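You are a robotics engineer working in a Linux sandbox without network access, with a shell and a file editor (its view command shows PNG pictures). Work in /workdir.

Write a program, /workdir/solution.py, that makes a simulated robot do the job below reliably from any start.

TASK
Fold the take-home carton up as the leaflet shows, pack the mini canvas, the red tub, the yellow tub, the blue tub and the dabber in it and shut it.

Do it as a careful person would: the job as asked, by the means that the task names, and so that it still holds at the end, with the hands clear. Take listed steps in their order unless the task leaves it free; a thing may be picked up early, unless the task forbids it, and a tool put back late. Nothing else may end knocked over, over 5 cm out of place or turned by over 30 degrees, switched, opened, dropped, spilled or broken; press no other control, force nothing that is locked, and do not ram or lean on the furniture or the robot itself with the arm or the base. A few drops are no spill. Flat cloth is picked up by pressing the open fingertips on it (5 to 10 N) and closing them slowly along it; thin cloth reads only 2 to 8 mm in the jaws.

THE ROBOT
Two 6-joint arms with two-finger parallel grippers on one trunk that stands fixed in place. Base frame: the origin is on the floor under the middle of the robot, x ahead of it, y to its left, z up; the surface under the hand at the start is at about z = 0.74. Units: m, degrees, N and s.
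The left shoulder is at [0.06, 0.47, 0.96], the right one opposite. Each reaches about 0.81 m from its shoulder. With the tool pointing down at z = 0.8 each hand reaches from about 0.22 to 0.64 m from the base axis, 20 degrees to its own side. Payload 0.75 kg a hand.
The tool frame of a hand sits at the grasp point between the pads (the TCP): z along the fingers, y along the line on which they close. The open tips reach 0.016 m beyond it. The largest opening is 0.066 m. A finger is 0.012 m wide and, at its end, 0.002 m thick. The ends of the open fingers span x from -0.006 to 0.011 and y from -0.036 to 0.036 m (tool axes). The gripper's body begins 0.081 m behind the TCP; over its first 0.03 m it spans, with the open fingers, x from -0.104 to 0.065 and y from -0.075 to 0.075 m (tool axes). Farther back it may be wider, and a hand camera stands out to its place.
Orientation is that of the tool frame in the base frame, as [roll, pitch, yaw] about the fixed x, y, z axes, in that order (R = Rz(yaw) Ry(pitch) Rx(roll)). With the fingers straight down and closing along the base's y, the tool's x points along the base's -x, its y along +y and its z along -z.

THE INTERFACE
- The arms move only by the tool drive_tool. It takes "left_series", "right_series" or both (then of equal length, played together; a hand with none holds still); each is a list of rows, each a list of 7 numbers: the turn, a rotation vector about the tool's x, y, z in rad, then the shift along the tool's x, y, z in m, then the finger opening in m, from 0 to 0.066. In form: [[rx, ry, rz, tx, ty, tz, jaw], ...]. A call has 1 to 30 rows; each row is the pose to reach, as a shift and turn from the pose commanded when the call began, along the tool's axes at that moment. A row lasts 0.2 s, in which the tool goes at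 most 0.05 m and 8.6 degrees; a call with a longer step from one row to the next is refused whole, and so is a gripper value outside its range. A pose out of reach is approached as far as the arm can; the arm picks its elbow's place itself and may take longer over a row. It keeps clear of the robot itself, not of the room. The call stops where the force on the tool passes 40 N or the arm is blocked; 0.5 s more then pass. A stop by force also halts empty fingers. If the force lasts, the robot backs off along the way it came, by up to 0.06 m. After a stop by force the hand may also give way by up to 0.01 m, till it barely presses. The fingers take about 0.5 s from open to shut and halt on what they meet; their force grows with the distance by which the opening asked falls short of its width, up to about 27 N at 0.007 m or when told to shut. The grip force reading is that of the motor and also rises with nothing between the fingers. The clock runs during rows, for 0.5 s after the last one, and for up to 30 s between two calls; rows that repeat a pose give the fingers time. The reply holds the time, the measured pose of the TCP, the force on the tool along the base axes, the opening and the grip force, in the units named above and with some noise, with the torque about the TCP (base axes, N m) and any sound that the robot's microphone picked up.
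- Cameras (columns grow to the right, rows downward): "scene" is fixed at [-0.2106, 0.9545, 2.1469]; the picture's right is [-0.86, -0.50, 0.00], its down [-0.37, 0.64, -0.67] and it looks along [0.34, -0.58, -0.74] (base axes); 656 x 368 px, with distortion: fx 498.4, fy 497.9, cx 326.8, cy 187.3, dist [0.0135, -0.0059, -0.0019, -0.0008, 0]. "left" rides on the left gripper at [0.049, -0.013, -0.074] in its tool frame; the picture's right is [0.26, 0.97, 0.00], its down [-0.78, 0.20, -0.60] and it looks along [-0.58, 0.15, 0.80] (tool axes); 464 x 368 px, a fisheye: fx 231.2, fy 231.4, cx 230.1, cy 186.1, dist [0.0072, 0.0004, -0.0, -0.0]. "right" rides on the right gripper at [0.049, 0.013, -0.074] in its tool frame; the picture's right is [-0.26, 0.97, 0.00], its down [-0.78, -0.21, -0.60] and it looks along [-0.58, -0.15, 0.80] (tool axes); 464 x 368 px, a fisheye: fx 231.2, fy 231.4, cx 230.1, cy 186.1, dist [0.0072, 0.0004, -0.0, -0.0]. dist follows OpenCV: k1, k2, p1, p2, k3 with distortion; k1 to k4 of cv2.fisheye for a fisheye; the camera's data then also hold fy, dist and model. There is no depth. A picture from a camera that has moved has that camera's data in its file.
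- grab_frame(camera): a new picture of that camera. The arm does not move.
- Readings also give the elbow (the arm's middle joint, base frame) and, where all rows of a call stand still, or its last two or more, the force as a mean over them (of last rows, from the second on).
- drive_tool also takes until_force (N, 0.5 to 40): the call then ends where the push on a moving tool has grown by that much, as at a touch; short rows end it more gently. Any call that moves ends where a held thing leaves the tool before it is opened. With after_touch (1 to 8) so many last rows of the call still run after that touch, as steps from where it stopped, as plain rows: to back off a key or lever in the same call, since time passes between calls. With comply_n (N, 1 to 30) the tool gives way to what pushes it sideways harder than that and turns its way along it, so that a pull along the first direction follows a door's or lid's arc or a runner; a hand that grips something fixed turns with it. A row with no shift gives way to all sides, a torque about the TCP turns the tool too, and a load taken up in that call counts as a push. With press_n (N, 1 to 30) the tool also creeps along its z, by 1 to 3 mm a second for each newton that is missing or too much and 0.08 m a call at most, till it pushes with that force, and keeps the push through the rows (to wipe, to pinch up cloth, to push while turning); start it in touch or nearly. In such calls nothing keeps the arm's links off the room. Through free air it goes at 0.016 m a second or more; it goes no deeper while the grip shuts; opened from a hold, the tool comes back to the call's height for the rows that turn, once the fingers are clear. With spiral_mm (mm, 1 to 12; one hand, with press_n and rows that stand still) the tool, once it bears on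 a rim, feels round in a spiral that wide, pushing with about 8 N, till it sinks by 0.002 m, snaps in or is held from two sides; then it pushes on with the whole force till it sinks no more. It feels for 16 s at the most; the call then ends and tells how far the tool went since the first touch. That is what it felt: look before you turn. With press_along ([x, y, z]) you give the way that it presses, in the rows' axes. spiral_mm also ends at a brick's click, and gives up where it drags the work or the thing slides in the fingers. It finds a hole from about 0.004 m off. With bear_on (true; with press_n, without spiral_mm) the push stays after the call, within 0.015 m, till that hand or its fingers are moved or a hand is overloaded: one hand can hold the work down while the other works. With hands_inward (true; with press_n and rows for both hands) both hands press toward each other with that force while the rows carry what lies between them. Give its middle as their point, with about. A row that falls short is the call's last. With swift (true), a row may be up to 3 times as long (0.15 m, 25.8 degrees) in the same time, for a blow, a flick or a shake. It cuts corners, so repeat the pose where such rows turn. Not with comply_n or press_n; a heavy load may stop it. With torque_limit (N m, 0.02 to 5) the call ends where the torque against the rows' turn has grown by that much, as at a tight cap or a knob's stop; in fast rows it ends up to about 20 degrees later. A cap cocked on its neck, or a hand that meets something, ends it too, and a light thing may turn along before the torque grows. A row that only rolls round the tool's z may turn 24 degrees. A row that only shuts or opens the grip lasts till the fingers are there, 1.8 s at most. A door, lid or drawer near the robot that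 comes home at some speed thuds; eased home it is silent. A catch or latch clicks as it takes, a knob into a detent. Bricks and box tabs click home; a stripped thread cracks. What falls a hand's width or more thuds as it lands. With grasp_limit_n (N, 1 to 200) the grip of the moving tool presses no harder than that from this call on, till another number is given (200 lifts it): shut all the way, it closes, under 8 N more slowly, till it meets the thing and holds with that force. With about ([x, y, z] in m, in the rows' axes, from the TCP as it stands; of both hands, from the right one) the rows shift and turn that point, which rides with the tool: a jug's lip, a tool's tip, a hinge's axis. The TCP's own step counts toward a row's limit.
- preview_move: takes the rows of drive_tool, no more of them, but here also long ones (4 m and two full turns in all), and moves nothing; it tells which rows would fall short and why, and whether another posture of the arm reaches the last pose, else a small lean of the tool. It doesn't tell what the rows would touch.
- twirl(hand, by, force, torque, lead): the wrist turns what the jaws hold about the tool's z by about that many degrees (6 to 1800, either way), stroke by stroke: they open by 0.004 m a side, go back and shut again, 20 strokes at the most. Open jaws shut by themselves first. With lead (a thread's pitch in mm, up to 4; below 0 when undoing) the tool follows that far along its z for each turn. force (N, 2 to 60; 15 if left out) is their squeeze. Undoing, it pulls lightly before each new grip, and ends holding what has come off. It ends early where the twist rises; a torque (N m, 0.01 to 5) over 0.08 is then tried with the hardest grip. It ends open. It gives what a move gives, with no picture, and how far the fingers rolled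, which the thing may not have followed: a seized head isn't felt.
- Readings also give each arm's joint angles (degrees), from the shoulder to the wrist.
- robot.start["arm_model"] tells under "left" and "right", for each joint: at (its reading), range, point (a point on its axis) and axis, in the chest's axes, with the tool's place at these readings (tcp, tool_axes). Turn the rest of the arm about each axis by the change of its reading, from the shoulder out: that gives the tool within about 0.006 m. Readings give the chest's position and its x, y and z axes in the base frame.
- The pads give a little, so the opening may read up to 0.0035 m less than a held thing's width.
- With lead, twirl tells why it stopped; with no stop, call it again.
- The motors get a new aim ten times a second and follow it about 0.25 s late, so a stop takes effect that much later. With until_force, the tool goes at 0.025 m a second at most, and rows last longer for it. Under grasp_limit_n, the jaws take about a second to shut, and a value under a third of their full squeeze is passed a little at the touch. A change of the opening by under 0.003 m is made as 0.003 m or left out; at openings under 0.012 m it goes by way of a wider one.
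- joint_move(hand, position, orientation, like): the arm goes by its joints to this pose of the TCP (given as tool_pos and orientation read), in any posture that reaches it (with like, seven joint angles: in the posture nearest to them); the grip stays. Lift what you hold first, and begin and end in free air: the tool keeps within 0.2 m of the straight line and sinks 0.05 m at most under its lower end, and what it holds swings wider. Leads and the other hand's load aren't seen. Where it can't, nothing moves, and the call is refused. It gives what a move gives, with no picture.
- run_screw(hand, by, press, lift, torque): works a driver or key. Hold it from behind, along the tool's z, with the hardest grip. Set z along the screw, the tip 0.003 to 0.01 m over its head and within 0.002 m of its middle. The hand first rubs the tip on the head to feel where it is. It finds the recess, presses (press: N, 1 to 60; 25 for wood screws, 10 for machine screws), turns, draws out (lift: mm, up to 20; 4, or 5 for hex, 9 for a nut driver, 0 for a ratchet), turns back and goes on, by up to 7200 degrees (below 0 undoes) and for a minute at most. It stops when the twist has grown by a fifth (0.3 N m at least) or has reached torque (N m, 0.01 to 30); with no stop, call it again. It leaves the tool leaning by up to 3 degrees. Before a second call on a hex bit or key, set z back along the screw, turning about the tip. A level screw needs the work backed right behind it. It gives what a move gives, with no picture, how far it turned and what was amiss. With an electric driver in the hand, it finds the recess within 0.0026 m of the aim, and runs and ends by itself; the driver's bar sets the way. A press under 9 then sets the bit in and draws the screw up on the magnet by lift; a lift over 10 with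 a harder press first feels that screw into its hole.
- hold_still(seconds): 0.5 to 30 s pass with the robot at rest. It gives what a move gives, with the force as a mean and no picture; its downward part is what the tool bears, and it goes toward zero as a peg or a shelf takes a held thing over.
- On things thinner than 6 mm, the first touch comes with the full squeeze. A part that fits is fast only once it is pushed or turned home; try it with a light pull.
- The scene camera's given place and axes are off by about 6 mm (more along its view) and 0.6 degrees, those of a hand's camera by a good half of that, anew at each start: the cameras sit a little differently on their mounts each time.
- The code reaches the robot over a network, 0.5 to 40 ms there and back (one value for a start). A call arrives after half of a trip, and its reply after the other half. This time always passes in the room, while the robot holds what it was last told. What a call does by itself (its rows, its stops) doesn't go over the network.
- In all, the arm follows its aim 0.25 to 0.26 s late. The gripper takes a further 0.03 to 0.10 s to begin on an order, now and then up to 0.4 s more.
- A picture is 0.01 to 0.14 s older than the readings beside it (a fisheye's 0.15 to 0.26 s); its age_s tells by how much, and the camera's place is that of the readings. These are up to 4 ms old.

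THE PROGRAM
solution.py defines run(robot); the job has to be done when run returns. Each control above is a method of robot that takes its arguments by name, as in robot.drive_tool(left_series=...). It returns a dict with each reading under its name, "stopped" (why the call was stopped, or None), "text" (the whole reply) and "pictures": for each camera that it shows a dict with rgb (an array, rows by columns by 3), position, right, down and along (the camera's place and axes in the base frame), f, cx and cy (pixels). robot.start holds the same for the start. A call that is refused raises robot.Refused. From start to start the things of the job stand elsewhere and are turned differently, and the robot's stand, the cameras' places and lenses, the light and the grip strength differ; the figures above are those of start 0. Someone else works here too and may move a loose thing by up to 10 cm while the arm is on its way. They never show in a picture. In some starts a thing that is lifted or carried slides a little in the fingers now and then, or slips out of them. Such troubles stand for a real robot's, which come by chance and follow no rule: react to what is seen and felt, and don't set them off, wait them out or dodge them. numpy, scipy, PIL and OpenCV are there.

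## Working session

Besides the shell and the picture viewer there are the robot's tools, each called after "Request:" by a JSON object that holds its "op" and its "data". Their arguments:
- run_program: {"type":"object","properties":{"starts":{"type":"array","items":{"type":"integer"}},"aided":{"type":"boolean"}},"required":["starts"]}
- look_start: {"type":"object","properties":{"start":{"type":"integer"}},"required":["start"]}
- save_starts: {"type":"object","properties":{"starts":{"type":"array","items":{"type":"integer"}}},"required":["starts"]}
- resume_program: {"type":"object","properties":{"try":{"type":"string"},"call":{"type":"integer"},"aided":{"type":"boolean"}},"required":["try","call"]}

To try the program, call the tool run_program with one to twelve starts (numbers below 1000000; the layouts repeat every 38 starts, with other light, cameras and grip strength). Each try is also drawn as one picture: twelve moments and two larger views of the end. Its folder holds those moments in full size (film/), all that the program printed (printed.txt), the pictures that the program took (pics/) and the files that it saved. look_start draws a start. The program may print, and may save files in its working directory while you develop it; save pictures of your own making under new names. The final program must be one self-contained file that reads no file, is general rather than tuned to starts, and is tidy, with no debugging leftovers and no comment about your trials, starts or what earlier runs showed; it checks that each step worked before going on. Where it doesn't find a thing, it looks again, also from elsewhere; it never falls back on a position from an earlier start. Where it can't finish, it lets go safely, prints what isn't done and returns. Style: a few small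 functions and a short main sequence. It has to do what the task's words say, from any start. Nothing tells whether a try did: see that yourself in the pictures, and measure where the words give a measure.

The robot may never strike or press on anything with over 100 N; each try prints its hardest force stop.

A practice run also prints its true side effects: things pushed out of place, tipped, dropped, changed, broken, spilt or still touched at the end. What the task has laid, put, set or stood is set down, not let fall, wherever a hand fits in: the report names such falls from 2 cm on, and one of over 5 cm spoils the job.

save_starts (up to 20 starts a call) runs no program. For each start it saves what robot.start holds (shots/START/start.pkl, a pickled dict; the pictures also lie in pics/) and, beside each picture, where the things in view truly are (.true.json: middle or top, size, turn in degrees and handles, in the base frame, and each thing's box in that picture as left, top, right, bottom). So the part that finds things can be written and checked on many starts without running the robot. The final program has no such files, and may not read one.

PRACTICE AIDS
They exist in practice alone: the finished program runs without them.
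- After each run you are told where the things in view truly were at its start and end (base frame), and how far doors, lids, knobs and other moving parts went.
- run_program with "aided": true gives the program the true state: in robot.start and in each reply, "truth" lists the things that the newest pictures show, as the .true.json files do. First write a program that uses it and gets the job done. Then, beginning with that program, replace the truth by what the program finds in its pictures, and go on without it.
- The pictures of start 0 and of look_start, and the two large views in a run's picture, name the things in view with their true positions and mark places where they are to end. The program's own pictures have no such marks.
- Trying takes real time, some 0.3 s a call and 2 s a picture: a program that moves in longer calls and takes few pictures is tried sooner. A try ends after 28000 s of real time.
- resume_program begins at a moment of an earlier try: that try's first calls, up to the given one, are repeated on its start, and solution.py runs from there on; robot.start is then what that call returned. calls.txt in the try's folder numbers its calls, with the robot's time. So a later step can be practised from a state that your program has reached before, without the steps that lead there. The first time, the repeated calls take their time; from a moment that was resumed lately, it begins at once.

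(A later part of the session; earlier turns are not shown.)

Request:
{"op": "run_program", "data": {"starts": [61,63,62,64,66,59,117,114,115,119,120,125], "aided": true}}

```text
start 61: the program ran to its end; ended at 1062 s after 802 calls; force stops 3, the hardest at 40 N; side effects: none; picture: runs/063_start61/film.png
truly, at the start (base frame, m): take-home carton middle [0.453, -0.007, 0.741], turned -7.0 degrees; mini canvas middle [0.618, -0.324, 0.754], turned -107.0 degrees; take-home carton inside top [0.453, -0.006, 0.743], turned -7.0 degrees; red tub middle [0.546, 0.577, 0.756], turned 175.0 degrees; yellow tub middle [0.54, 0.505, 0.756], turned -145.0 degrees; blue tub middle [0.534, 0.434, 0.756], turned -105.0 degrees; dabber middle [0.51, -0.286, 0.754], turned -17.0 degrees; take-home carton lid flap middle [0.494, 0.337, 0.741], turned to 0.0 degrees (shut 90.0, open 0.0); take-home carton left lid wing middle [0.376, 0.243, 0.741], turned to 0.0 degrees (shut 90.0, open 0.0); take-home carton lid middle [0.481, 0.227, 0.741], turned to 0.0 degrees (shut 90.0, open 0.0); tub board middle [0.547, 0.497, 0.749], turned 175.0 degrees; take-home carton left side middle [0.338, 0.006, 0.741], turned to 0.0 degrees (shut 90.0, open 0.0); take-home carton right lid wing middle [0.587, 0.218, 0.741], turned to 0.0 degrees (shut 90.0, open 0.0); take-home carton left front ear middle [0.324, -0.115, 0.741], turned to -0.0 degrees (shut 90.0, open 0.0); take-home carton left back ear middle [0.353, 0.126, 0.741], turned to 0.0 degrees (shut 90.0, open 0.0); take-home carton back wall middle [0.467, 0.113, 0.741], turned to -0.0 degrees (shut 90.0, open 0.0)
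truly, at the end (base frame, m): take-home carton inside top [0.398, -0.097, 0.743], turned 1.0 degrees; take-home carton wall top middle [0.4, -0.192, 0.79], turned to 81.3 degrees (shut 90.0, open 0.0); take-home carton left front ear middle [0.338, -0.193, 0.766], turned to 89.6 degrees (shut 90.0, open 0.0); take-home carton front wall middle [0.4, -0.195, 0.766], turned to 89.5 degrees (shut 90.0, open 0.0); take-home carton inner wall middle [0.4, -0.188, 0.767], turned to 97.7 degrees (shut 90.0, open 0.0); take-home carton left side middle [0.307, -0.1, 0.766], turned to 89.6 degrees (shut 90.0, open 0.0); take-home carton left lid wing middle [0.313, -0.096, 0.767], turned to 94.3 degrees (shut 90.0, open 0.0); take-home carton lid middle [0.398, -0.092, 0.786], turned to 93.8 degrees (shut 90.0, open 0.0); canvas board middle [0.557, -0.333, 0.749], turned -94.0 degrees; tub board middle [0.547, 0.497, 0.749], turned 175.0 degrees; take-home carton right side middle [0.49, -0.097, 0.766], turned to 89.6 degrees (shut 90.0, open 0.0); take-home carton left back ear middle [0.332, -0.007, 0.766], turned to 91.1 degrees (shut 90.0, open 0.0); take-home carton back wall middle [0.397, -0.001, 0.766], turned to 88.2 degrees (shut 90.0, open 0.0)
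truly, parts that move: take-home carton lid flap turns from 90 (shut) to 0 (open) degrees: 0 at the start, 0 to 123.1 on the way, 86.1 at the end; take-home carton left lid wing turns from 90 (shut) to 0 (open) degrees: 0 at the start, -0.5 to 172 on the way, 94.3 at the end; take-home carton lid turns from 90 (shut) to 0 (open) degrees: 0 at the start, -1.9 to 93.8 on the way, 93.8 at the end; take-home carton left side turns from 90 (shut) to 0 (open) degrees: 0 at the start, 0 to 139.6 on the way, 89.6 at the end; take-home carton right lid wing turns from 90 (shut) to 0 (open) degrees: 0 at the start, 0 to 172 on the way, 95.4 at the end; take-home carton left front ear turns from 90 (shut) to 0 (open) degrees: -0 at the start, -10.6 to 141.4 on the way, 89.6 at the end; take-home carton left back ear turns from 90 (shut) to 0 (open) degrees: 0 at the start, -10.6 to 172 on the way, 91.1 at the end; take-home carton back wall turns from 90 (shut) to 0 (open) degrees: -0 at the start, -1.1 to 90.8 on the way, 88.2 at the end

start 63: the program ran to its end; ended at 892 s after 712 calls; force stops 0; side effects: none; picture: runs/063_start63/film.png
truly, at the start (base frame, m): take-home carton middle [0.485, -0.055, 0.741], turned 27.0 degrees; mini canvas middle [0.571, -0.366, 0.754], turned -96.0 degrees; take-home carton inside top [0.484, -0.053, 0.743], turned 27.0 degrees; red tub middle [0.496, 0.365, 0.756], turned -35.0 degrees; yellow tub middle [0.537, 0.425, 0.756], turned 5.0 degrees; blue tub middle [0.578, 0.484, 0.756], turned 45.0 degrees; dabber middle [0.457, -0.348, 0.754], turned -6.0 degrees; take-home carton left side middle [0.382, -0.107, 0.741], turned to 0.0 degrees (shut 90.0, open 0.0); take-home carton left back ear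 middle [0.328, 0.001, 0.741], turned to 0.0 degrees (shut 90.0, open 0.0); take-home carton left front ear middle [0.437, -0.216, 0.741], turned to -0.0 degrees (shut 90.0, open 0.0); take-home carton lid middle [0.379, 0.156, 0.741], turned to 0.0 degrees (shut 90.0, open 0.0); take-home carton back wall middle [0.431, 0.053, 0.741], turned to -0.0 degrees (shut 90.0, open 0.0); take-home carton left lid wing middle [0.283, 0.111, 0.741], turned to 0.0 degrees (shut 90.0, open 0.0); take-home carton lid flap middle [0.329, 0.255, 0.741], turned to 0.0 degrees (shut 90.0, open 0.0); take-home carton front wall middle [0.54, -0.163, 0.741], turned to -0.0 degrees (shut 90.0, open 0.0); take-home carton right lid wing middle [0.472, 0.207, 0.741], turned to 0.0 degrees (shut 90.0, open 0.0)
truly, at the end (base frame, m): take-home carton middle [0.373, -0.096, 0.741], turned 1.0 degrees; take-home carton inside top [0.373, -0.095, 0.743], turned 1.0 degrees; take-home carton wall top middle [0.375, -0.19, 0.79], turned to 81.7 degrees (shut 90.0, open 0.0); take-home carton front wall middle [0.375, -0.193, 0.766], turned to 89.5 degrees (shut 90.0, open 0.0); take-home carton inner wall middle [0.375, -0.186, 0.767], turned to 97.3 degrees (shut 90.0, open 0.0); canvas board middle [0.511, -0.361, 0.749], turned -96.0 degrees; take-home carton lid middle [0.373, -0.089, 0.786], turned to 94.5 degrees (shut 90.0, open 0.0); take-home carton left side middle [0.281, -0.098, 0.766], turned to 89.6 degrees (shut 90.0, open 0.0); take-home carton left lid wing middle [0.287, -0.094, 0.767], turned to 95.1 degrees (shut 90.0, open 0.0); tub board middle [0.535, 0.436, 0.749], turned -35.0 degrees; take-home carton right side middle [0.464, -0.094, 0.766], turned to 89.6 degrees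 (shut 90.0, open 0.0); take-home carton back wall middle [0.37, 0.001, 0.766], turned to 87.5 degrees (shut 90.0, open 0.0); take-home carton left back ear middle [0.306, -0.004, 0.766], turned to 89.6 degrees (shut 90.0, open 0.0)
truly, parts that move: take-home carton left side turns from 90 (shut) to 0 (open) degrees: 0 at the start, 0 to 140.3 on the way, 89.6 at the end; take-home carton left back ear turns from 90 (shut) to 0 (open) degrees: 0 at the start, -12 to 172 on the way, 89.6 at the end; take-home carton left front ear turns from 90 (shut) to 0 (open) degrees: -0 at the start, -12 to 136.5 on the way, 89.6 at the end; take-home carton lid turns from 90 (shut) to 0 (open) degrees: 0 at the start, -1.9 to 94.5 on the way, 94.5 at the end; take-home carton back wall turns from 90 (shut) to 0 (open) degrees: -0 at the start, -1 to 91.2 on the way, 87.5 at the end; take-home carton left lid wing turns from 90 (shut) to 0 (open) degrees: 0 at the start, 0 to 172 on the way, 95.1 at the end; take-home carton lid flap turns from 90 (shut) to 0 (open) degrees: 0 at the start, 0 to 122.7 on the way, 85.2 at the end; take-home carton front wall turns from 90 (shut) to 0 (open) degrees: -0 at the start, -0 to 94.4 on the way, 89.5 at the end

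start 62: the program ran to its end; ended at 889 s after 715 calls; force stops 0; side effects: none; picture: runs/063_start62/film.png
truly, at the start (base frame, m): take-home carton middle [0.41, -0.134, 0.741], turned -1.0 degrees; mini canvas middle [0.522, -0.41, 0.754], turned -72.0 degrees; take-home carton inside top [0.41, -0.132, 0.743], turned -1.0 degrees; red tub middle [0.449, 0.459, 0.756], turned 145.0 degrees; yellow tub middle [0.408, 0.4, 0.756], turned -175.0 degrees; blue tub middle [0.366, 0.342, 0.756], turned -135.0 degrees; dabber middle [0.411, -0.441, 0.754], turned 18.0 degrees; take-home carton front wall middle [0.407, -0.255, 0.741], turned to -0.0 degrees (shut 90.0, open 0.0); take-home carton left side middle [0.294, -0.131, 0.741], turned to 0.0 degrees (shut 90.0, open 0.0); take-home carton wall top middle [0.406, -0.282, 0.741], turned to -0.0 degrees (shut 90.0, open 0.0); take-home carton left front ear middle [0.291, -0.254, 0.741], turned to -0.0 degrees (shut 90.0, open 0.0); take-home carton inner wall middle [0.406, -0.309, 0.741], turned to 0.0 degrees (shut 90.0, open 0.0); take-home carton left lid wing middle [0.31, 0.108, 0.741], turned to 0.0 degrees (shut 90.0, open 0.0); take-home carton right side middle [0.525, -0.137, 0.741], turned to 0.0 degrees (shut 90.0, open 0.0); take-home carton right front ear middle [0.522, -0.259, 0.741], turned to -0.0 degrees (shut 90.0, open 0.0); take-home carton lid middle [0.415, 0.102, 0.741], turned to 0.0 degrees (shut 90.0, open 0.0)
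truly, at the end (base frame, m): take-home carton middle [0.384, -0.099, 0.741], turned 1.0 degrees; take-home carton inside top [0.384, -0.098, 0.743], turned 1.0 degrees; take-home carton wall top middle [0.386, -0.193, 0.79], turned to 80.8 degrees (shut 90.0, open 0.0); take-home carton left front ear middle [0.323, -0.194, 0.766], turned to 89.6 degrees (shut 90.0, open 0.0); tub board middle [0.411, 0.395, 0.749], turned 145.0 degrees; take-home carton front wall middle [0.386, -0.196, 0.766], turned to 89.5 degrees (shut 90.0, open 0.0); take-home carton inner wall middle [0.386, -0.189, 0.767], turned to 98.2 degrees (shut 90.0, open 0.0); canvas board middle [0.465, -0.429, 0.749], turned -72.0 degrees; take-home carton lid middle [0.383, -0.093, 0.786], turned to 94.1 degrees (shut 90.0, open 0.0); take-home carton left side middle [0.292, -0.102, 0.766], turned to 89.6 degrees (shut 90.0, open 0.0); take-home carton left lid wing middle [0.298, -0.097, 0.767], turned to 95.2 degrees (shut 90.0, open 0.0); take-home carton right side middle [0.475, -0.097, 0.766], turned to 89.6 degrees (shut 90.0, open 0.0); take-home carton left back ear middle [0.317, -0.008, 0.766], turned to 90.5 degrees (shut 90.0, open 0.0); take-home carton back wall middle [0.381, -0.002, 0.766], turned to 87.9 degrees (shut 90.0, open 0.0)
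truly, parts that move: take-home carton front wall turns from 90 (shut) to 0 (open) degrees: -0 at the start, -0 to 92.7 on the way, 89.5 at the end; take-home carton left side turns from 90 (shut) to 0 (open) degrees: 0 at the start, 0 to 140.4 on the way, 89.6 at the end; take-home carton wall top turns from 90 (shut) to 0 (open) degrees: -0 at the start, -0 to 100.7 on the way, 80.8 at the end; take-home carton left front ear turns from 90 (shut) to 0 (open) degrees: -0 at the start, -12.3 to 137.2 on the way, 89.6 at the end; take-home carton inner wall turns from 90 (shut) to 0 (open) degrees: 0 at the start, 0 to 109.1 on the way, 98.2 at the end; take-home carton left lid wing turns from 90 (shut) to 0 (open) degrees: 0 at the start, 0 to 172 on the way, 95.2 at the end; take-home carton right side turns from 90 (shut) to 0 (open) degrees: 0 at the start, 0 to 137.1 on the way, 89.6 at the end; take-home carton right front ear turns from 90 (shut) to 0 (open) degrees: -0 at the start, -5.3 to 139 on the way, 89.6 at the end

start 64: the program ran to its end; ended at 922 s after 724 calls; force stops 1, the hardest at 40 N; side effects: none; picture: runs/063_start64/film.png
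truly, at the start (base frame, m): take-home carton middle [0.457, -0.094, 0.741], turned -8.0 degrees; mini canvas middle [0.471, -0.387, 0.754], turned -104.0 degrees; take-home carton inside top [0.457, -0.093, 0.743], turned -8.0 degrees; red tub middle [0.431, 0.367, 0.756], turned -32.0 degrees; yellow tub middle [0.47, 0.428, 0.756], turned 8.0 degrees; blue tub middle [0.508, 0.489, 0.756], turned 48.0 degrees; dabber middle [0.36, -0.355, 0.754], turned -14.0 degrees; take-home carton left side middle [0.343, -0.078, 0.741], turned to 0.0 degrees (shut 90.0, open 0.0); take-home carton left front ear middle [0.326, -0.2, 0.741], turned to -0.0 degrees (shut 90.0, open 0.0); take-home carton front wall middle [0.44, -0.214, 0.741], turned to -0.0 degrees (shut 90.0, open 0.0); take-home carton left lid wing middle [0.386, 0.157, 0.741], turned to 0.0 degrees (shut 90.0, open 0.0); take-home carton left back ear middle [0.36, 0.041, 0.741], turned to 0.0 degrees (shut 90.0, open 0.0); take-home carton wall top middle [0.436, -0.241, 0.741], turned to -0.0 degrees (shut 90.0, open 0.0); take-home carton inner wall middle [0.433, -0.268, 0.741], turned to 0.0 degrees (shut 90.0, open 0.0); take-home carton back wall middle [0.474, 0.025, 0.741], turned to -0.0 degrees (shut 90.0, open 0.0); take-home carton lid middle [0.49, 0.139, 0.741], turned to 0.0 degrees (shut 90.0, open 0.0)
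truly, at the end (base frame, m): take-home carton middle [0.386, -0.085, 0.741], turned 2.0 degrees; take-home carton inside top [0.386, -0.083, 0.743], turned 2.0 degrees; canvas board middle [0.412, -0.373, 0.749], turned -104.0 degrees; take-home carton wall top middle [0.389, -0.178, 0.79], turned to 82.2 degrees (shut 90.0, open 0.0); take-home carton front wall middle [0.389, -0.182, 0.766], turned to 89.5 degrees (shut 90.0, open 0.0); take-home carton inner wall middle [0.389, -0.174, 0.767], turned to 96.9 degrees (shut 90.0, open 0.0); tub board middle [0.467, 0.439, 0.749], turned -32.0 degrees; take-home carton left side middle [0.295, -0.087, 0.766], turned to 89.6 degrees (shut 90.0, open 0.0); take-home carton lid middle [0.386, -0.078, 0.786], turned to 94.5 degrees (shut 90.0, open 0.0); take-home carton left lid wing middle [0.301, -0.083, 0.767], turned to 94.1 degrees (shut 90.0, open 0.0); take-home carton right side middle [0.478, -0.082, 0.766], turned to 89.6 degrees (shut 90.0, open 0.0); take-home carton back wall middle [0.383, 0.013, 0.766], turned to 87.5 degrees (shut 90.0, open 0.0); take-home carton left back ear middle [0.319, 0.007, 0.766], turned to 89.5 degrees (shut 90.0, open 0.0)
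truly, parts that move: take-home carton left side turns from 90 (shut) to 0 (open) degrees: 0 at the start, 0 to 140.8 on the way, 89.6 at the end; take-home carton left front ear turns from 90 (shut) to 0 (open) degrees: -0 at the start, -13.1 to 138.1 on the way, 89.6 at the end; take-home carton front wall turns from 90 (shut) to 0 (open) degrees: -0 at the start, -0 to 94.2 on the way, 89.5 at the end; take-home carton left lid wing turns from 90 (shut) to 0 (open) degrees: 0 at the start, -0.1 to 172 on the way, 94.1 at the end; take-home carton left back ear turns from 90 (shut) to 0 (open) degrees: 0 at the start, -13.1 to 172 on the way, 89.5 at the end; take-home carton wall top turns from 90 (shut) to 0 (open) degrees: -0 at the start, -0.2 to 101.9 on the way, 82.2 at the end; take-home carton inner wall turns from 90 (shut) to 0 (open) degrees: 0 at the start, -0.1 to 101.1 on the way, 96.9 at the end; take-home carton back wall turns from 90 (shut) to 0 (open) degrees: -0 at the start, -1.3 to 90.9 on the way, 87.5 at the end

start 66: the program ran to its end; ended at 1160 s after 901 calls; force stops 3, the hardest at 40 N; side effects: th board2 was pushed out of place; picture: runs/063_start66/film.png
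truly, at the start (base frame, m): take-home carton middle [0.491, -0.017, 0.741], turned -10.0 degrees; mini canvas middle [0.537, -0.352, 0.754], turned -14.0 degrees; take-home carton inside top [0.491, -0.015, 0.743], turned -10.0 degrees; red tub middle [0.44, 0.443, 0.756], turned -104.0 degrees; yellow tub middle [0.51, 0.426, 0.756], turned -64.0 degrees; blue tub middle [0.58, 0.409, 0.756], turned -24.0 degrees; dabber middle [0.504, -0.462, 0.754], turned 76.0 degrees; take-home carton left front ear middle [0.355, -0.116, 0.741], turned to -0.0 degrees (shut 90.0, open 0.0); take-home carton left side middle [0.377, 0.004, 0.741], turned to 0.0 degrees (shut 90.0, open 0.0); take-home carton front wall middle [0.469, -0.135, 0.741], turned to -0.0 degrees (shut 90.0, open 0.0); take-home carton wall top middle [0.464, -0.162, 0.741], turned to -0.0 degrees (shut 90.0, open 0.0); take-home carton left lid wing middle [0.43, 0.238, 0.741], turned to 0.0 degrees (shut 90.0, open 0.0); take-home carton inner wall middle [0.459, -0.189, 0.741], turned to 0.0 degrees (shut 90.0, open 0.0); take-home carton left back ear middle [0.399, 0.122, 0.741], turned to 0.0 degrees (shut 90.0, open 0.0); take-home carton lid middle [0.533, 0.216, 0.741], turned to 0.0 degrees (shut 90.0, open 0.0); take-home carton back wall middle [0.512, 0.102, 0.741], turned to -0.0 degrees (shut 90.0, open 0.0)
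truly, at the end (base frame, m): take-home carton inside top [0.418, -0.096, 0.743], turned 13.0 degrees; take-home carton wall top middle [0.439, -0.189, 0.79], turned to 84.9 degrees (shut 90.0, open 0.0); take-home carton front wall middle [0.44, -0.192, 0.766], turned to 89.4 degrees (shut 90.0, open 0.0); take-home carton inner wall middle [0.438, -0.185, 0.766], turned to 94.2 degrees (shut 90.0, open 0.0); take-home carton left side middle [0.329, -0.118, 0.766], turned to 89.5 degrees (shut 90.0, open 0.0); take-home carton left lid wing middle [0.335, -0.114, 0.767], turned to 95.3 degrees (shut 90.0, open 0.0); take-home carton lid middle [0.417, -0.092, 0.786], turned to 92.9 degrees (shut 90.0, open 0.0); tub board middle [0.519, 0.431, 0.749], turned -104.0 degrees; canvas board middle [0.519, -0.472, 0.749], turned -5.0 degrees; take-home carton left back ear middle [0.335, -0.022, 0.766], turned to 91.7 degrees (shut 90.0, open 0.0); take-home carton right side middle [0.508, -0.078, 0.766], turned to 89.5 degrees (shut 90.0, open 0.0); take-home carton back wall middle [0.397, -0.003, 0.766], turned to 89.1 degrees (shut 90.0, open 0.0)
truly, parts that move: take-home carton left front ear turns from 90 (shut) to 0 (open) degrees: -0 at the start, -15.5 to 139.4 on the way, 89.6 at the end; take-home carton left side turns from 90 (shut) to 0 (open) degrees: 0 at the start, -0.4 to 141.9 on the way, 89.5 at the end; take-home carton front wall turns from 90 (shut) to 0 (open) degrees: -0 at the start, -0 to 92.8 on the way, 89.4 at the end; take-home carton wall top turns from 90 (shut) to 0 (open) degrees: -0 at the start, -0 to 110.9 on the way, 84.9 at the end; take-home carton left lid wing turns from 90 (shut) to 0 (open) degrees: 0 at the start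, -0.6 to 172 on the way, 95.3 at the end; take-home carton inner wall turns from 90 (shut) to 0 (open) degrees: 0 at the start, -5.8 to 98 on the way, 94.2 at the end; take-home carton left back ear turns from 90 (shut) to 0 (open) degrees: 0 at the start, -15.4 to 172 on the way, 91.7 at the end; take-home carton lid turns from 90 (shut) to 0 (open) degrees: 0 at the start, -2 to 92.9 on the way, 92.9 at the end

start 59: the program ran to its end; ended at 880 s after 693 calls; force stops 0; side effects: none; picture: runs/063_start59/film.png
truly, at the start (base frame, m): take-home carton middle [0.452, -0.026, 0.741], turned 20.0 degrees; mini canvas middle [0.459, -0.328, 0.754], turned 89.0 degrees; take-home carton inside top [0.451, -0.025, 0.743], turned 20.0 degrees; blue tub middle [0.484, 0.44, 0.756], turned 170.0 degrees; dabber middle [0.574, -0.336, 0.754], turned 179.0 degrees; take-home carton left side middle [0.343, -0.066, 0.741], turned to 0.0 degrees (shut 90.0, open 0.0); take-home carton left back ear middle [0.302, 0.047, 0.741], turned to 0.0 degrees (shut 90.0, open 0.0); take-home carton left front ear middle [0.386, -0.181, 0.741], turned to -0.0 degrees (shut 90.0, open 0.0); take-home carton back wall middle [0.41, 0.087, 0.741], turned to -0.0 degrees (shut 90.0, open 0.0); take-home carton front wall middle [0.493, -0.14, 0.741], turned to -0.0 degrees (shut 90.0, open 0.0); take-home carton wall top middle [0.503, -0.165, 0.741], turned to -0.0 degrees (shut 90.0, open 0.0); take-home carton inner wall middle [0.512, -0.191, 0.741], turned to -0.0 degrees (shut 90.0, open 0.0); take-home carton right side middle [0.56, 0.014, 0.741], turned to 0.0 degrees (shut 90.0, open 0.0); take-home carton left lid wing middle [0.27,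 0.162, 0.741], turned to 0.0 degrees (shut 90.0, open 0.0); take-home carton right back ear middle [0.519, 0.126, 0.741], turned to 0.0 degrees (shut 90.0, open 0.0); take-home carton lid middle [0.37, 0.195, 0.741], turned to -0.0 degrees (shut 90.0, open 0.0)
truly, at the end (base frame, m): take-home carton middle [0.398, -0.089, 0.741], turned -1.0 degrees; take-home carton inside top [0.398, -0.087, 0.743], turned -1.0 degrees; take-home carton wall top middle [0.397, -0.182, 0.79], turned to 81.1 degrees (shut 90.0, open 0.0); take-home carton left front ear middle [0.334, -0.182, 0.766], turned to 89.6 degrees (shut 90.0, open 0.0); take-home carton front wall middle [0.397, -0.186, 0.766], turned to 89.5 degrees (shut 90.0, open 0.0); take-home carton inner wall middle [0.397, -0.179, 0.767], turned to 97.9 degrees (shut 90.0, open 0.0); canvas board middle [0.522, -0.344, 0.749], turned 94.0 degrees; take-home carton left side middle [0.306, -0.088, 0.766], turned to 89.6 degrees (shut 90.0, open 0.0); take-home carton lid middle [0.398, -0.082, 0.786], turned to 94.5 degrees (shut 90.0, open 0.0); take-home carton left lid wing middle [0.313, -0.083, 0.767], turned to 95.6 degrees (shut 90.0, open 0.0); tub board middle [0.548, 0.432, 0.749], turned 90.0 degrees; take-home carton right side middle [0.49, -0.09, 0.766], turned to 89.6 degrees (shut 90.0, open 0.0); take-home carton left back ear middle [0.335, 0.005, 0.766], turned to 89.6 degrees (shut 90.0, open 0.0); take-home carton back wall middle [0.399, 0.009, 0.766], turned to 87.5 degrees (shut 90.0, open 0.0)
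truly, parts that move: take-home carton left side turns from 90 (shut) to 0 (open) degrees: 0 at the start, 0 to 139.5 on the way, 89.6 at the end; take-home carton left back ear turns from 90 (shut) to 0 (open) degrees: 0 at the start, -10.3 to 172 on the way, 89.6 at the end; take-home carton left front ear turns from 90 (shut) to 0 (open) degrees: -0 at the start, -10.3 to 138.5 on the way, 89.6 at the end; take-home carton back wall turns from 90 (shut) to 0 (open) degrees: -0 at the start, -0.9 to 90.7 on the way, 87.5 at the end; take-home carton front wall turns from 90 (shut) to 0 (open) degrees: -0 at the start, -0 to 94.4 on the way, 89.5 at the end; take-home carton wall top turns from 90 (shut) to 0 (open) degrees: -0 at the start, -0 to 99.9 on the way, 81.1 at the end; take-home carton inner wall turns from 90 (shut) to 0 (open) degrees: -0 at the start, -0 to 108.7 on the way, 97.9 at the end; take-home carton right side turns from 90 (shut) to 0 (open) degrees: 0 at the start, 0 to 140.9 on the way, 89.6 at the end

start 117: the program ran to its end; ended at 1056 s after 819 calls; force stops 0; side effects: none; picture: runs/063_start117/film.png
truly, at the start (base frame, m): take-home carton middle [0.48, -0.109, 0.741], turned -6.0 degrees; mini canvas middle [0.686, -0.398, 0.754], turned -26.0 degrees; take-home carton inside top [0.48, -0.108, 0.743], turned -6.0 degrees; red tub middle [0.441, 0.325, 0.756], turned -79.0 degrees; yellow tub middle [0.511, 0.338, 0.756], turned -39.0 degrees; blue tub middle [0.582, 0.352, 0.756], turned 1.0 degrees; dabber middle [0.632, -0.499, 0.754], turned 64.0 degrees; take-home carton left lid wing middle [0.401, 0.14, 0.741], turned to 0.0 degrees (shut 90.0, open 0.0); take-home carton lid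 middle [0.506, 0.126, 0.741], turned to 0.0 degrees (shut 90.0, open 0.0); take-home carton lid flap middle [0.518, 0.236, 0.741], turned to 0.0 degrees (shut 90.0, open 0.0); take-home carton left back ear middle [0.378, 0.023, 0.741], turned to 0.0 degrees (shut 90.0, open 0.0); take-home carton back wall middle [0.493, 0.011, 0.741], turned to -0.0 degrees (shut 90.0, open 0.0); tub board middle [0.518, 0.348, 0.749], turned -79.0 degrees; take-home carton left front ear middle [0.351, -0.218, 0.741], turned to -0.0 degrees (shut 90.0, open 0.0); take-home carton left side middle [0.365, -0.097, 0.741], turned to -0.0 degrees (shut 90.0, open 0.0); take-home carton right lid wing middle [0.611, 0.117, 0.741], turned to 0.0 degrees (shut 90.0, open 0.0)
truly, at the end (base frame, m): take-home carton inside top [0.428, -0.093, 0.743], turned 10.0 degrees; take-home carton wall top middle [0.445, -0.186, 0.79], turned to 80.5 degrees (shut 90.0, open 0.0); take-home carton front wall middle [0.446, -0.19, 0.766], turned to 89.5 degrees (shut 90.0, open 0.0); take-home carton inner wall middle [0.444, -0.183, 0.767], turned to 98.5 degrees (shut 90.0, open 0.0); tub board middle [0.517, 0.348, 0.749], turned -79.0 degrees; take-home carton left side middle [0.338, -0.111, 0.766], turned to 89.5 degrees (shut 90.0, open 0.0); take-home carton left lid wing middle [0.343, -0.105, 0.767], turned to 93.8 degrees (shut 90.0, open 0.0); take-home carton lid middle [0.427, -0.088, 0.786], turned to 94.4 degrees (shut 90.0, open 0.0); take-home carton right side middle [0.519, -0.078, 0.766], turned to 89.6 degrees (shut 90.0, open 0.0); take-home carton left back ear middle [0.348, -0.014, 0.766], turned to 89.5 degrees (shut 90.0, open 0.0); take-home carton back wall middle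 [0.411, 0.002, 0.766], turned to 87.6 degrees (shut 90.0, open 0.0); canvas board middle [0.661, -0.45, 0.749], turned -26.0 degrees
truly, parts that move: take-home carton left lid wing turns from 90 (shut) to 0 (open) degrees: 0 at the start, -0.7 to 172 on the way, 93.8 at the end; take-home carton lid turns from 90 (shut) to 0 (open) degrees: 0 at the start, -1.5 to 94.4 on the way, 94.4 at the end; take-home carton lid flap turns from 90 (shut) to 0 (open) degrees: 0 at the start, 0 to 120.4 on the way, 85.3 at the end; take-home carton left back ear turns from 90 (shut) to 0 (open) degrees: 0 at the start, -12.8 to 172 on the way, 89.5 at the end; take-home carton back wall turns from 90 (shut) to 0 (open) degrees: -0 at the start, -0.3 to 90.8 on the way, 87.6 at the end; take-home carton left front ear turns from 90 (shut) to 0 (open) degrees: -0 at the start, -12.8 to 139.1 on the way, 89.6 at the end; take-home carton left side turns from 90 (shut) to 0 (open) degrees: -0 at the start, -1.2 to 140.7 on the way, 89.5 at the end; take-home carton right lid wing turns from 90 (shut) to 0 (open) degrees: 0 at the start, 0 to 172 on the way, 95.3 at the end

start 114: the program ran to its end; ended at 957 s after 771 calls; force stops 1, the hardest at 40 N; side effects: none; picture: runs/063_start114/film.png
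truly, at the start (base frame, m): take-home carton middle [0.484, -0.184, 0.741], turned 19.0 degrees; mini canvas middle [0.512, -0.541, 0.754], turned -134.0 degrees; take-home carton inside top [0.483, -0.182, 0.743], turned 19.0 degrees; red tub middle [0.449, 0.401, 0.756], turned -155.0 degrees; yellow tub middle [0.479, 0.336, 0.756], turned -115.0 degrees; blue tub middle [0.51, 0.27, 0.756], turned -75.0 degrees; dabber middle [0.433, -0.458, 0.754], turned -44.0 degrees; take-home carton lid flap middle [0.373, 0.145, 0.741], turned to 0.0 degrees (shut 90.0, open 0.0); take-home carton left side middle [0.374, -0.221, 0.741], turned to 0.0 degrees (shut 90.0, open 0.0); take-home carton left lid wing middle [0.307, 0.01, 0.741], turned to 0.0 degrees (shut 90.0, open 0.0); take-home carton lid middle [0.408, 0.04, 0.741], turned to 0.0 degrees (shut 90.0, open 0.0); take-home carton left front ear middle [0.413, -0.337, 0.741], turned to -0.0 degrees (shut 90.0, open 0.0); take-home carton left back ear middle [0.336, -0.107, 0.741], turned to 0.0 degrees (shut 90.0, open 0.0); take-home carton right lid wing middle [0.507, 0.077, 0.741], turned to 0.0 degrees (shut 90.0, open 0.0); take-home carton back wall middle [0.445, -0.069, 0.741], turned to -0.0 degrees (shut 90.0, open 0.0); take-home carton front wall middle [0.522, -0.298, 0.741], turned to -0.0 degrees (shut 90.0, open 0.0)
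truly, at the end (base frame, m): take-home carton middle [0.367, -0.09, 0.741], turned 0.0 degrees; take-home carton inside top [0.367, -0.089, 0.743], turned 0.0 degrees; take-home carton wall top middle [0.367, -0.184, 0.79], turned to 82.8 degrees (shut 90.0, open 0.0); take-home carton front wall middle [0.367, -0.187, 0.766], turned to 89.4 degrees (shut 90.0, open 0.0); take-home carton inner wall middle [0.367, -0.18, 0.767], turned to 96.3 degrees (shut 90.0, open 0.0); tub board middle [0.49, 0.332, 0.749], turned -155.0 degrees; take-home carton lid middle [0.367, -0.083, 0.786], turned to 94.4 degrees (shut 90.0, open 0.0); take-home carton left side middle [0.275, -0.09, 0.766], turned to 89.5 degrees (shut 90.0, open 0.0); take-home carton left lid wing middle [0.281, -0.086, 0.767], turned to 94.2 degrees (shut 90.0, open 0.0); canvas board middle [0.47, -0.501, 0.749], turned -134.0 degrees; take-home carton right side middle [0.459, -0.09, 0.766], turned to 89.5 degrees (shut 90.0, open 0.0); take-home carton back wall middle [0.367, 0.007, 0.766], turned to 87.6 degrees (shut 90.0, open 0.0); take-home carton left back ear middle [0.302, 0.003, 0.766], turned to 89.7 degrees (shut 90.0, open 0.0)
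truly, parts that move: take-home carton lid flap turns from 90 (shut) to 0 (open) degrees: 0 at the start, 0 to 120.7 on the way, 85.3 at the end; take-home carton left side turns from 90 (shut) to 0 (open) degrees: 0 at the start, 0 to 139.7 on the way, 89.5 at the end; take-home carton left lid wing turns from 90 (shut) to 0 (open) degrees: 0 at the start, -0.1 to 172 on the way, 94.2 at the end; take-home carton lid turns from 90 (shut) to 0 (open) degrees: 0 at the start, -0.9 to 94.4 on the way, 94.4 at the end; take-home carton left front ear turns from 90 (shut) to 0 (open) degrees: -0 at the start, -10.8 to 137.4 on the way, 89.6 at the end; take-home carton left back ear turns from 90 (shut) to 0 (open) degrees: 0 at the start, -10.7 to 172 on the way, 89.7 at the end; take-home carton right lid wing turns from 90 (shut) to 0 (open) degrees: 0 at the start, 0 to 172 on the way, 95.6 at the end; take-home carton back wall turns from 90 (shut) to 0 (open) degrees: -0 at the start, -1.7 to 90.9 on the way, 87.6 at the end

start 115: the program ran to its end; ended at 922 s after 742 calls; force stops 0; side effects: none; picture: runs/063_start115/film.png
truly, at the start (base frame, m): take-home carton middle [0.439, -0.062, 0.741], turned 16.0 degrees; mini canvas middle [0.466, -0.38, 0.754], turned 76.0 degrees; take-home carton inside top [0.439, -0.06, 0.743], turned 16.0 degrees; red tub middle [0.318, 0.373, 0.756], turned -61.0 degrees; yellow tub middle [0.381, 0.409, 0.756], turned -21.0 degrees; blue tub middle [0.443, 0.444, 0.756], turned 19.0 degrees; dabber middle [0.576, -0.412, 0.754], turned 166.0 degrees; take-home carton left side middle [0.328, -0.093, 0.741], turned to 0.0 degrees (shut 90.0, open 0.0); take-home carton left front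 ear middle [0.361, -0.211, 0.741], turned to -0.0 degrees (shut 90.0, open 0.0); take-home carton left back ear middle [0.296, 0.023, 0.741], turned to 0.0 degrees (shut 90.0, open 0.0); take-home carton front wall middle [0.472, -0.178, 0.741], turned to -0.0 degrees (shut 90.0, open 0.0); take-home carton back wall middle [0.407, 0.055, 0.741], turned to -0.0 degrees (shut 90.0, open 0.0); take-home carton wall top middle [0.479, -0.204, 0.741], turned to -0.0 degrees (shut 90.0, open 0.0); take-home carton lid middle [0.376, 0.166, 0.741], turned to 0.0 degrees (shut 90.0, open 0.0); take-home carton lid flap middle [0.346, 0.273, 0.741], turned to 0.0 degrees (shut 90.0, open 0.0); take-home carton inner wall middle [0.486, -0.23, 0.741], turned to 0.0 degrees (shut 90.0, open 0.0)
truly, at the end (base frame, m): take-home carton middle [0.384, -0.086, 0.741], turned 1.0 degrees; take-home carton inside top [0.384, -0.084, 0.743], turned 1.0 degrees; take-home carton wall top middle [0.385, -0.179, 0.79], turned to 82.1 degrees (shut 90.0, open 0.0); tub board middle [0.384, 0.42, 0.749], turned -61.0 degrees; take-home carton front wall middle [0.385, -0.183, 0.766], turned to 89.5 degrees (shut 90.0, open 0.0); take-home carton inner wall middle [0.385, -0.176, 0.767], turned to 97.0 degrees (shut 90.0, open 0.0); canvas board middle [0.524, -0.394, 0.749], turned 76.0 degrees; take-home carton lid middle [0.384, -0.079, 0.786], turned to 94.1 degrees (shut 90.0, open 0.0); take-home carton left side middle [0.292, -0.087, 0.766], turned to 89.5 degrees (shut 90.0, open 0.0); take-home carton left lid wing middle [0.298, -0.083, 0.767], turned to 94.6 degrees (shut 90.0, open 0.0); take-home carton right side middle [0.475, -0.085, 0.766], turned to 89.5 degrees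 (shut 90.0, open 0.0); take-home carton left back ear middle [0.318, 0.007, 0.766], turned to 90.2 degrees (shut 90.0, open 0.0); take-home carton back wall middle [0.383, 0.012, 0.766], turned to 88.0 degrees (shut 90.0, open 0.0)
truly, parts that move: take-home carton left side turns from 90 (shut) to 0 (open) degrees: 0 at the start, 0 to 139 on the way, 89.5 at the end; take-home carton left front ear turns from 90 (shut) to 0 (open) degrees: -0 at the start, -9.4 to 134.6 on the way, 89.6 at the end; take-home carton left back ear turns from 90 (shut) to 0 (open) degrees: 0 at the start, -9.4 to 172 on the way, 90.2 at the end; take-home carton front wall turns from 90 (shut) to 0 (open) degrees: -0 at the start, -0 to 91.6 on the way, 89.5 at the end; take-home carton back wall turns from 90 (shut) to 0 (open) degrees: -0 at the start, -0.4 to 90.8 on the way, 88 at the end; take-home carton wall top turns from 90 (shut) to 0 (open) degrees: -0 at the start, -0.4 to 104.9 on the way, 82.1 at the end; take-home carton lid turns from 90 (shut) to 0 (open) degrees: 0 at the start, -2.1 to 94.1 on the way, 94.1 at the end; take-home carton lid flap turns from 90 (shut) to 0 (open) degrees: 0 at the start, 0 to 119.2 on the way, 85.8 at the end

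start 119: the program ran to its end; ended at 918 s after 735 calls; force stops 0; side effects: none; picture: runs/063_start119/film.png
truly, at the start (base frame, m): take-home carton middle [0.474, -0.113, 0.741], turned 0.0 degrees; mini canvas middle [0.42, -0.383, 0.754], turned 2.0 degrees; take-home carton inside top [0.474, -0.111, 0.743], turned 0.0 degrees; red tub middle [0.386, 0.467, 0.756], turned 177.0 degrees; yellow tub middle [0.381, 0.395, 0.756], turned -143.0 degrees; blue tub middle [0.377, 0.324, 0.756], turned -103.0 degrees; dabber middle [0.42, -0.498, 0.754], turned 92.0 degrees; take-home carton left lid wing middle [0.37, 0.127, 0.741], turned to 0.0 degrees (shut 90.0, open 0.0); take-home carton lid flap middle [0.476, 0.234, 0.741], turned to 0.0 degrees (shut 90.0, open 0.0); take-home carton lid middle [0.475, 0.123, 0.741], turned to 0.0 degrees (shut 90.0, open 0.0); take-home carton left side middle [0.358, -0.112, 0.741], turned to 0.0 degrees (shut 90.0, open 0.0); take-home carton left front ear middle [0.357, -0.235, 0.741], turned to -0.0 degrees (shut 90.0, open 0.0); take-home carton left back ear middle [0.359, 0.008, 0.741], turned to 0.0 degrees (shut 90.0, open 0.0); tub board middle [0.389, 0.387, 0.749], turned 177.0 degrees; take-home carton back wall middle [0.475, 0.008, 0.741], turned to -0.0 degrees (shut 90.0, open 0.0); take-home carton right lid wing middle [0.581, 0.125, 0.741], turned to 0.0 degrees (shut 90.0, open 0.0)
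truly, at the end (base frame, m): take-home carton inside top [0.374, -0.09, 0.743], turned -6.0 degrees; tub board middle [0.389, 0.387, 0.749], turned 177.0 degrees; take-home carton wall top middle [0.364, -0.184, 0.79], turned to 81.7 degrees (shut 90.0, open 0.0); take-home carton front wall middle [0.363, -0.188, 0.766], turned to 89.5 degrees (shut 90.0, open 0.0); take-home carton inner wall middle [0.364, -0.18, 0.767], turned to 97.3 degrees (shut 90.0, open 0.0); canvas board middle [0.425, -0.448, 0.749], turned 3.0 degrees; take-home carton lid middle [0.375, -0.084, 0.786], turned to 94.5 degrees (shut 90.0, open 0.0); take-home carton left side middle [0.283, -0.081, 0.766], turned to 89.6 degrees (shut 90.0, open 0.0); take-home carton left lid wing middle [0.289, -0.077, 0.767], turned to 94.1 degrees (shut 90.0, open 0.0); take-home carton right side middle [0.465, -0.102, 0.766], turned to 89.6 degrees (shut 90.0, open 0.0); take-home carton left back ear middle [0.32, 0.009, 0.766], turned to 89.5 degrees (shut 90.0, open 0.0); take-home carton back wall middle [0.385, 0.006, 0.766], turned to 87.5 degrees (shut 90.0, open 0.0)
truly, parts that move: take-home carton left lid wing turns from 90 (shut) to 0 (open) degrees: 0 at the start, -9.2 to 172 on the way, 94.1 at the end; take-home carton lid flap turns from 90 (shut) to 0 (open) degrees: 0 at the start, 0 to 122 on the way, 85.2 at the end; take-home carton lid turns from 90 (shut) to 0 (open) degrees: 0 at the start, -1.9 to 94.6 on the way, 94.5 at the end; take-home carton left side turns from 90 (shut) to 0 (open) degrees: 0 at the start, -0.1 to 141 on the way, 89.6 at the end; take-home carton left front ear turns from 90 (shut) to 0 (open) degrees: -0 at the start, -13.5 to 137.5 on the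 way, 89.6 at the end; take-home carton left back ear turns from 90 (shut) to 0 (open) degrees: 0 at the start, -13.5 to 172 on the way, 89.5 at the end; take-home carton back wall turns from 90 (shut) to 0 (open) degrees: -0 at the start, -0.7 to 90.9 on the way, 87.5 at the end; take-home carton right lid wing turns from 90 (shut) to 0 (open) degrees: 0 at the start, 0 to 172 on the way, 95.4 at the end

start 120: the program ran to its end; ended at 884 s after 687 calls; force stops 0; side effects: none; picture: runs/063_start120/film.png
truly, at the start (base frame, m): take-home carton middle [0.449, -0.066, 0.741], turned -17.0 degrees; mini canvas middle [0.516, -0.457, 0.754], turned 175.0 degrees; take-home carton inside top [0.449, -0.064, 0.743], turned -17.0 degrees; red tub middle [0.5, 0.515, 0.756], turned 167.0 degrees; yellow tub middle [0.483, 0.445, 0.756], turned -153.0 degrees; blue tub middle [0.467, 0.375, 0.756], turned -113.0 degrees; dabber middle [0.531, -0.343, 0.754], turned -95.0 degrees; take-home carton left front ear middle [0.302, -0.149, 0.741], turned to -0.0 degrees (shut 90.0, open 0.0); take-home carton left side middle [0.338, -0.032, 0.741], turned to 0.0 degrees (shut 90.0, open 0.0); take-home carton front wall middle [0.413, -0.181, 0.741], turned to -0.0 degrees (shut 90.0, open 0.0); take-home carton wall top middle [0.405, -0.208, 0.741], turned to -0.0 degrees (shut 90.0, open 0.0); take-home carton inner wall middle [0.397, -0.233, 0.741], turned to 0.0 degrees (shut 90.0, open 0.0); take-home carton left lid wing middle [0.419, 0.194, 0.741], turned to 0.0 degrees (shut 90.0, open 0.0); take-home carton left back ear middle [0.374, 0.083, 0.741], turned to 0.0 degrees (shut 90.0, open 0.0); take-home carton back wall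 middle [0.485, 0.049, 0.741], turned to -0.0 degrees (shut 90.0, open 0.0); take-home carton right front ear middle [0.523, -0.217, 0.741], turned to -0.0 degrees (shut 90.0, open 0.0)
truly, at the end (base frame, m): take-home carton middle [0.388, -0.089, 0.741], turned 2.0 degrees; take-home carton inside top [0.388, -0.088, 0.743], turned 2.0 degrees; take-home carton wall top middle [0.391, -0.183, 0.79], turned to 81.5 degrees (shut 90.0, open 0.0); take-home carton front wall middle [0.391, -0.186, 0.766], turned to 89.5 degrees (shut 90.0, open 0.0); take-home carton inner wall middle [0.391, -0.179, 0.767], turned to 97.5 degrees (shut 90.0, open 0.0); tub board middle [0.489, 0.436, 0.749], turned 167.0 degrees; canvas board middle [0.521, -0.398, 0.749], turned 175.0 degrees; take-home carton left side middle [0.296, -0.092, 0.766], turned to 89.5 degrees (shut 90.0, open 0.0); take-home carton lid middle [0.388, -0.084, 0.786], turned to 92.9 degrees (shut 90.0, open 0.0); take-home carton left lid wing middle [0.303, -0.089, 0.767], turned to 95.6 degrees (shut 90.0, open 0.0); take-home carton right side middle [0.479, -0.086, 0.766], turned to 89.5 degrees (shut 90.0, open 0.0); take-home carton left back ear middle [0.32, 0.001, 0.766], turned to 91.7 degrees (shut 90.0, open 0.0); take-home carton back wall middle [0.385, 0.008, 0.766], turned to 89.1 degrees (shut 90.0, open 0.0)
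truly, parts that move: take-home carton left front ear turns from 90 (shut) to 0 (open) degrees: -0 at the start, -13 to 136.9 on the way, 89.6 at the end; take-home carton left side turns from 90 (shut) to 0 (open) degrees: 0 at the start, 0 to 140.8 on the way, 89.5 at the end; take-home carton front wall turns from 90 (shut) to 0 (open) degrees: -0 at the start, -0 to 94 on the way, 89.5 at the end; take-home carton wall top turns from 90 (shut) to 0 (open) degrees: -0 at the start, -1.6 to 102.9 on the way, 81.5 at the end; take-home carton inner wall turns from 90 (shut) to 0 (open) degrees: 0 at the start, -1.6 to 109.2 on the way, 97.5 at the end; take-home carton left lid wing turns from 90 (shut) to 0 (open) degrees: 0 at the start, -0.1 to 172 on the way, 95.6 at the end; take-home carton left back ear turns from 90 (shut) to 0 (open) degrees: 0 at the start, -13 to 172 on the way, 91.7 at the end; take-home carton back wall turns from 90 (shut) to 0 (open) degrees: -0 at the start, -0.8 to 90.8 on the way, 89.1 at the end

start 125: the program ran to its end; ended at 875 s after 694 calls; force stops 0; side effects: none; picture: runs/063_start125/film.png
truly, at the start (base frame, m): take-home carton middle [0.391, -0.121, 0.741], turned 0.0 degrees; mini canvas middle [0.353, -0.409, 0.754], turned 57.0 degrees; take-home carton inside top [0.391, -0.119, 0.743], turned 0.0 degrees; red tub middle [0.39, 0.338, 0.756], turned -98.0 degrees; yellow tub middle [0.461, 0.328, 0.756], turned -58.0 degrees; blue tub middle [0.533, 0.318, 0.756], turned -18.0 degrees; dabber middle [0.446, -0.477, 0.754], turned 147.0 degrees; take-home carton front wall middle [0.392, -0.242, 0.741], turned to -0.0 degrees (shut 90.0, open 0.0); take-home carton wall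 top middle [0.392, -0.269, 0.741], turned to -0.0 degrees (shut 90.0, open 0.0); take-home carton inner wall middle [0.393, -0.296, 0.741], turned to 0.0 degrees (shut 90.0, open 0.0); take-home carton right front ear middle [0.508, -0.242, 0.741], turned to -0.0 degrees (shut 90.0, open 0.0); take-home carton left front ear middle [0.277, -0.244, 0.741], turned to -0.0 degrees (shut 90.0, open 0.0); take-home carton right side middle [0.507, -0.12, 0.741], turned to 0.0 degrees (shut 90.0, open 0.0); take-home carton left side middle [0.276, -0.122, 0.741], turned to 0.0 degrees (shut 90.0, open 0.0); take-home carton lid middle [0.39, 0.115, 0.741], turned to 0.0 degrees (shut 90.0, open 0.0); take-home carton left lid wing middle [0.284, 0.118, 0.741], turned to 0.0 degrees (shut 90.0, open 0.0)
truly, at the end (base frame, m): take-home carton middle [0.374, -0.084, 0.741], turned 0.0 degrees; take-home carton inside top [0.374, -0.082, 0.743], turned 0.0 degrees; take-home carton wall top middle [0.373, -0.177, 0.79], turned to 80.9 degrees (shut 90.0, open 0.0); canvas board middle [0.403, -0.442, 0.749], turned 57.0 degrees; take-home carton left front ear middle [0.311, -0.177, 0.766], turned to 89.6 degrees (shut 90.0, open 0.0); take-home carton front wall middle [0.373, -0.181, 0.766], turned to 89.5 degrees (shut 90.0, open 0.0); take-home carton inner wall middle [0.373, -0.174, 0.767], turned to 98.1 degrees (shut 90.0, open 0.0); tub board middle [0.472, 0.341, 0.749], turned -98.0 degrees; take-home carton lid middle [0.374, -0.077, 0.786], turned to 94.5 degrees (shut 90.0, open 0.0); take-home carton left side middle [0.282, -0.083, 0.766], turned to 89.6 degrees (shut 90.0, open 0.0); take-home carton left lid wing middle [0.288, -0.079, 0.767], turned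 to 94.5 degrees (shut 90.0, open 0.0); take-home carton right side middle [0.465, -0.084, 0.766], turned to 89.6 degrees (shut 90.0, open 0.0); take-home carton back wall middle [0.374, 0.014, 0.766], turned to 87.5 degrees (shut 90.0, open 0.0); take-home carton left back ear middle [0.31, 0.01, 0.766], turned to 89.5 degrees (shut 90.0, open 0.0)
truly, parts that move: take-home carton front wall turns from 90 (shut) to 0 (open) degrees: -0 at the start, -0 to 93 on the way, 89.5 at the end; take-home carton wall top turns from 90 (shut) to 0 (open) degrees: -0 at the start, -0.8 to 98.2 on the way, 80.9 at the end; take-home carton inner wall turns from 90 (shut) to 0 (open) degrees: 0 at the start, -0.6 to 108.8 on the way, 98.1 at the end; take-home carton right front ear turns from 90 (shut) to 0 (open) degrees: -0 at the start, -6.1 to 136.7 on the way, 89.6 at the end; take-home carton left front ear turns from 90 (shut) to 0 (open) degrees: -0 at the start, -13.6 to 137.1 on the way, 89.6 at the end; take-home carton right side turns from 90 (shut) to 0 (open) degrees: 0 at the start, 0 to 137.5 on the way, 89.6 at the end; take-home carton left side turns from 90 (shut) to 0 (open) degrees: 0 at the start, 0 to 141 on the way, 89.6 at the end; take-home carton lid turns from 90 (shut) to 0 (open) degrees: 0 at the start, -1.2 to 94.7 on the way, 94.5 at the end
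```

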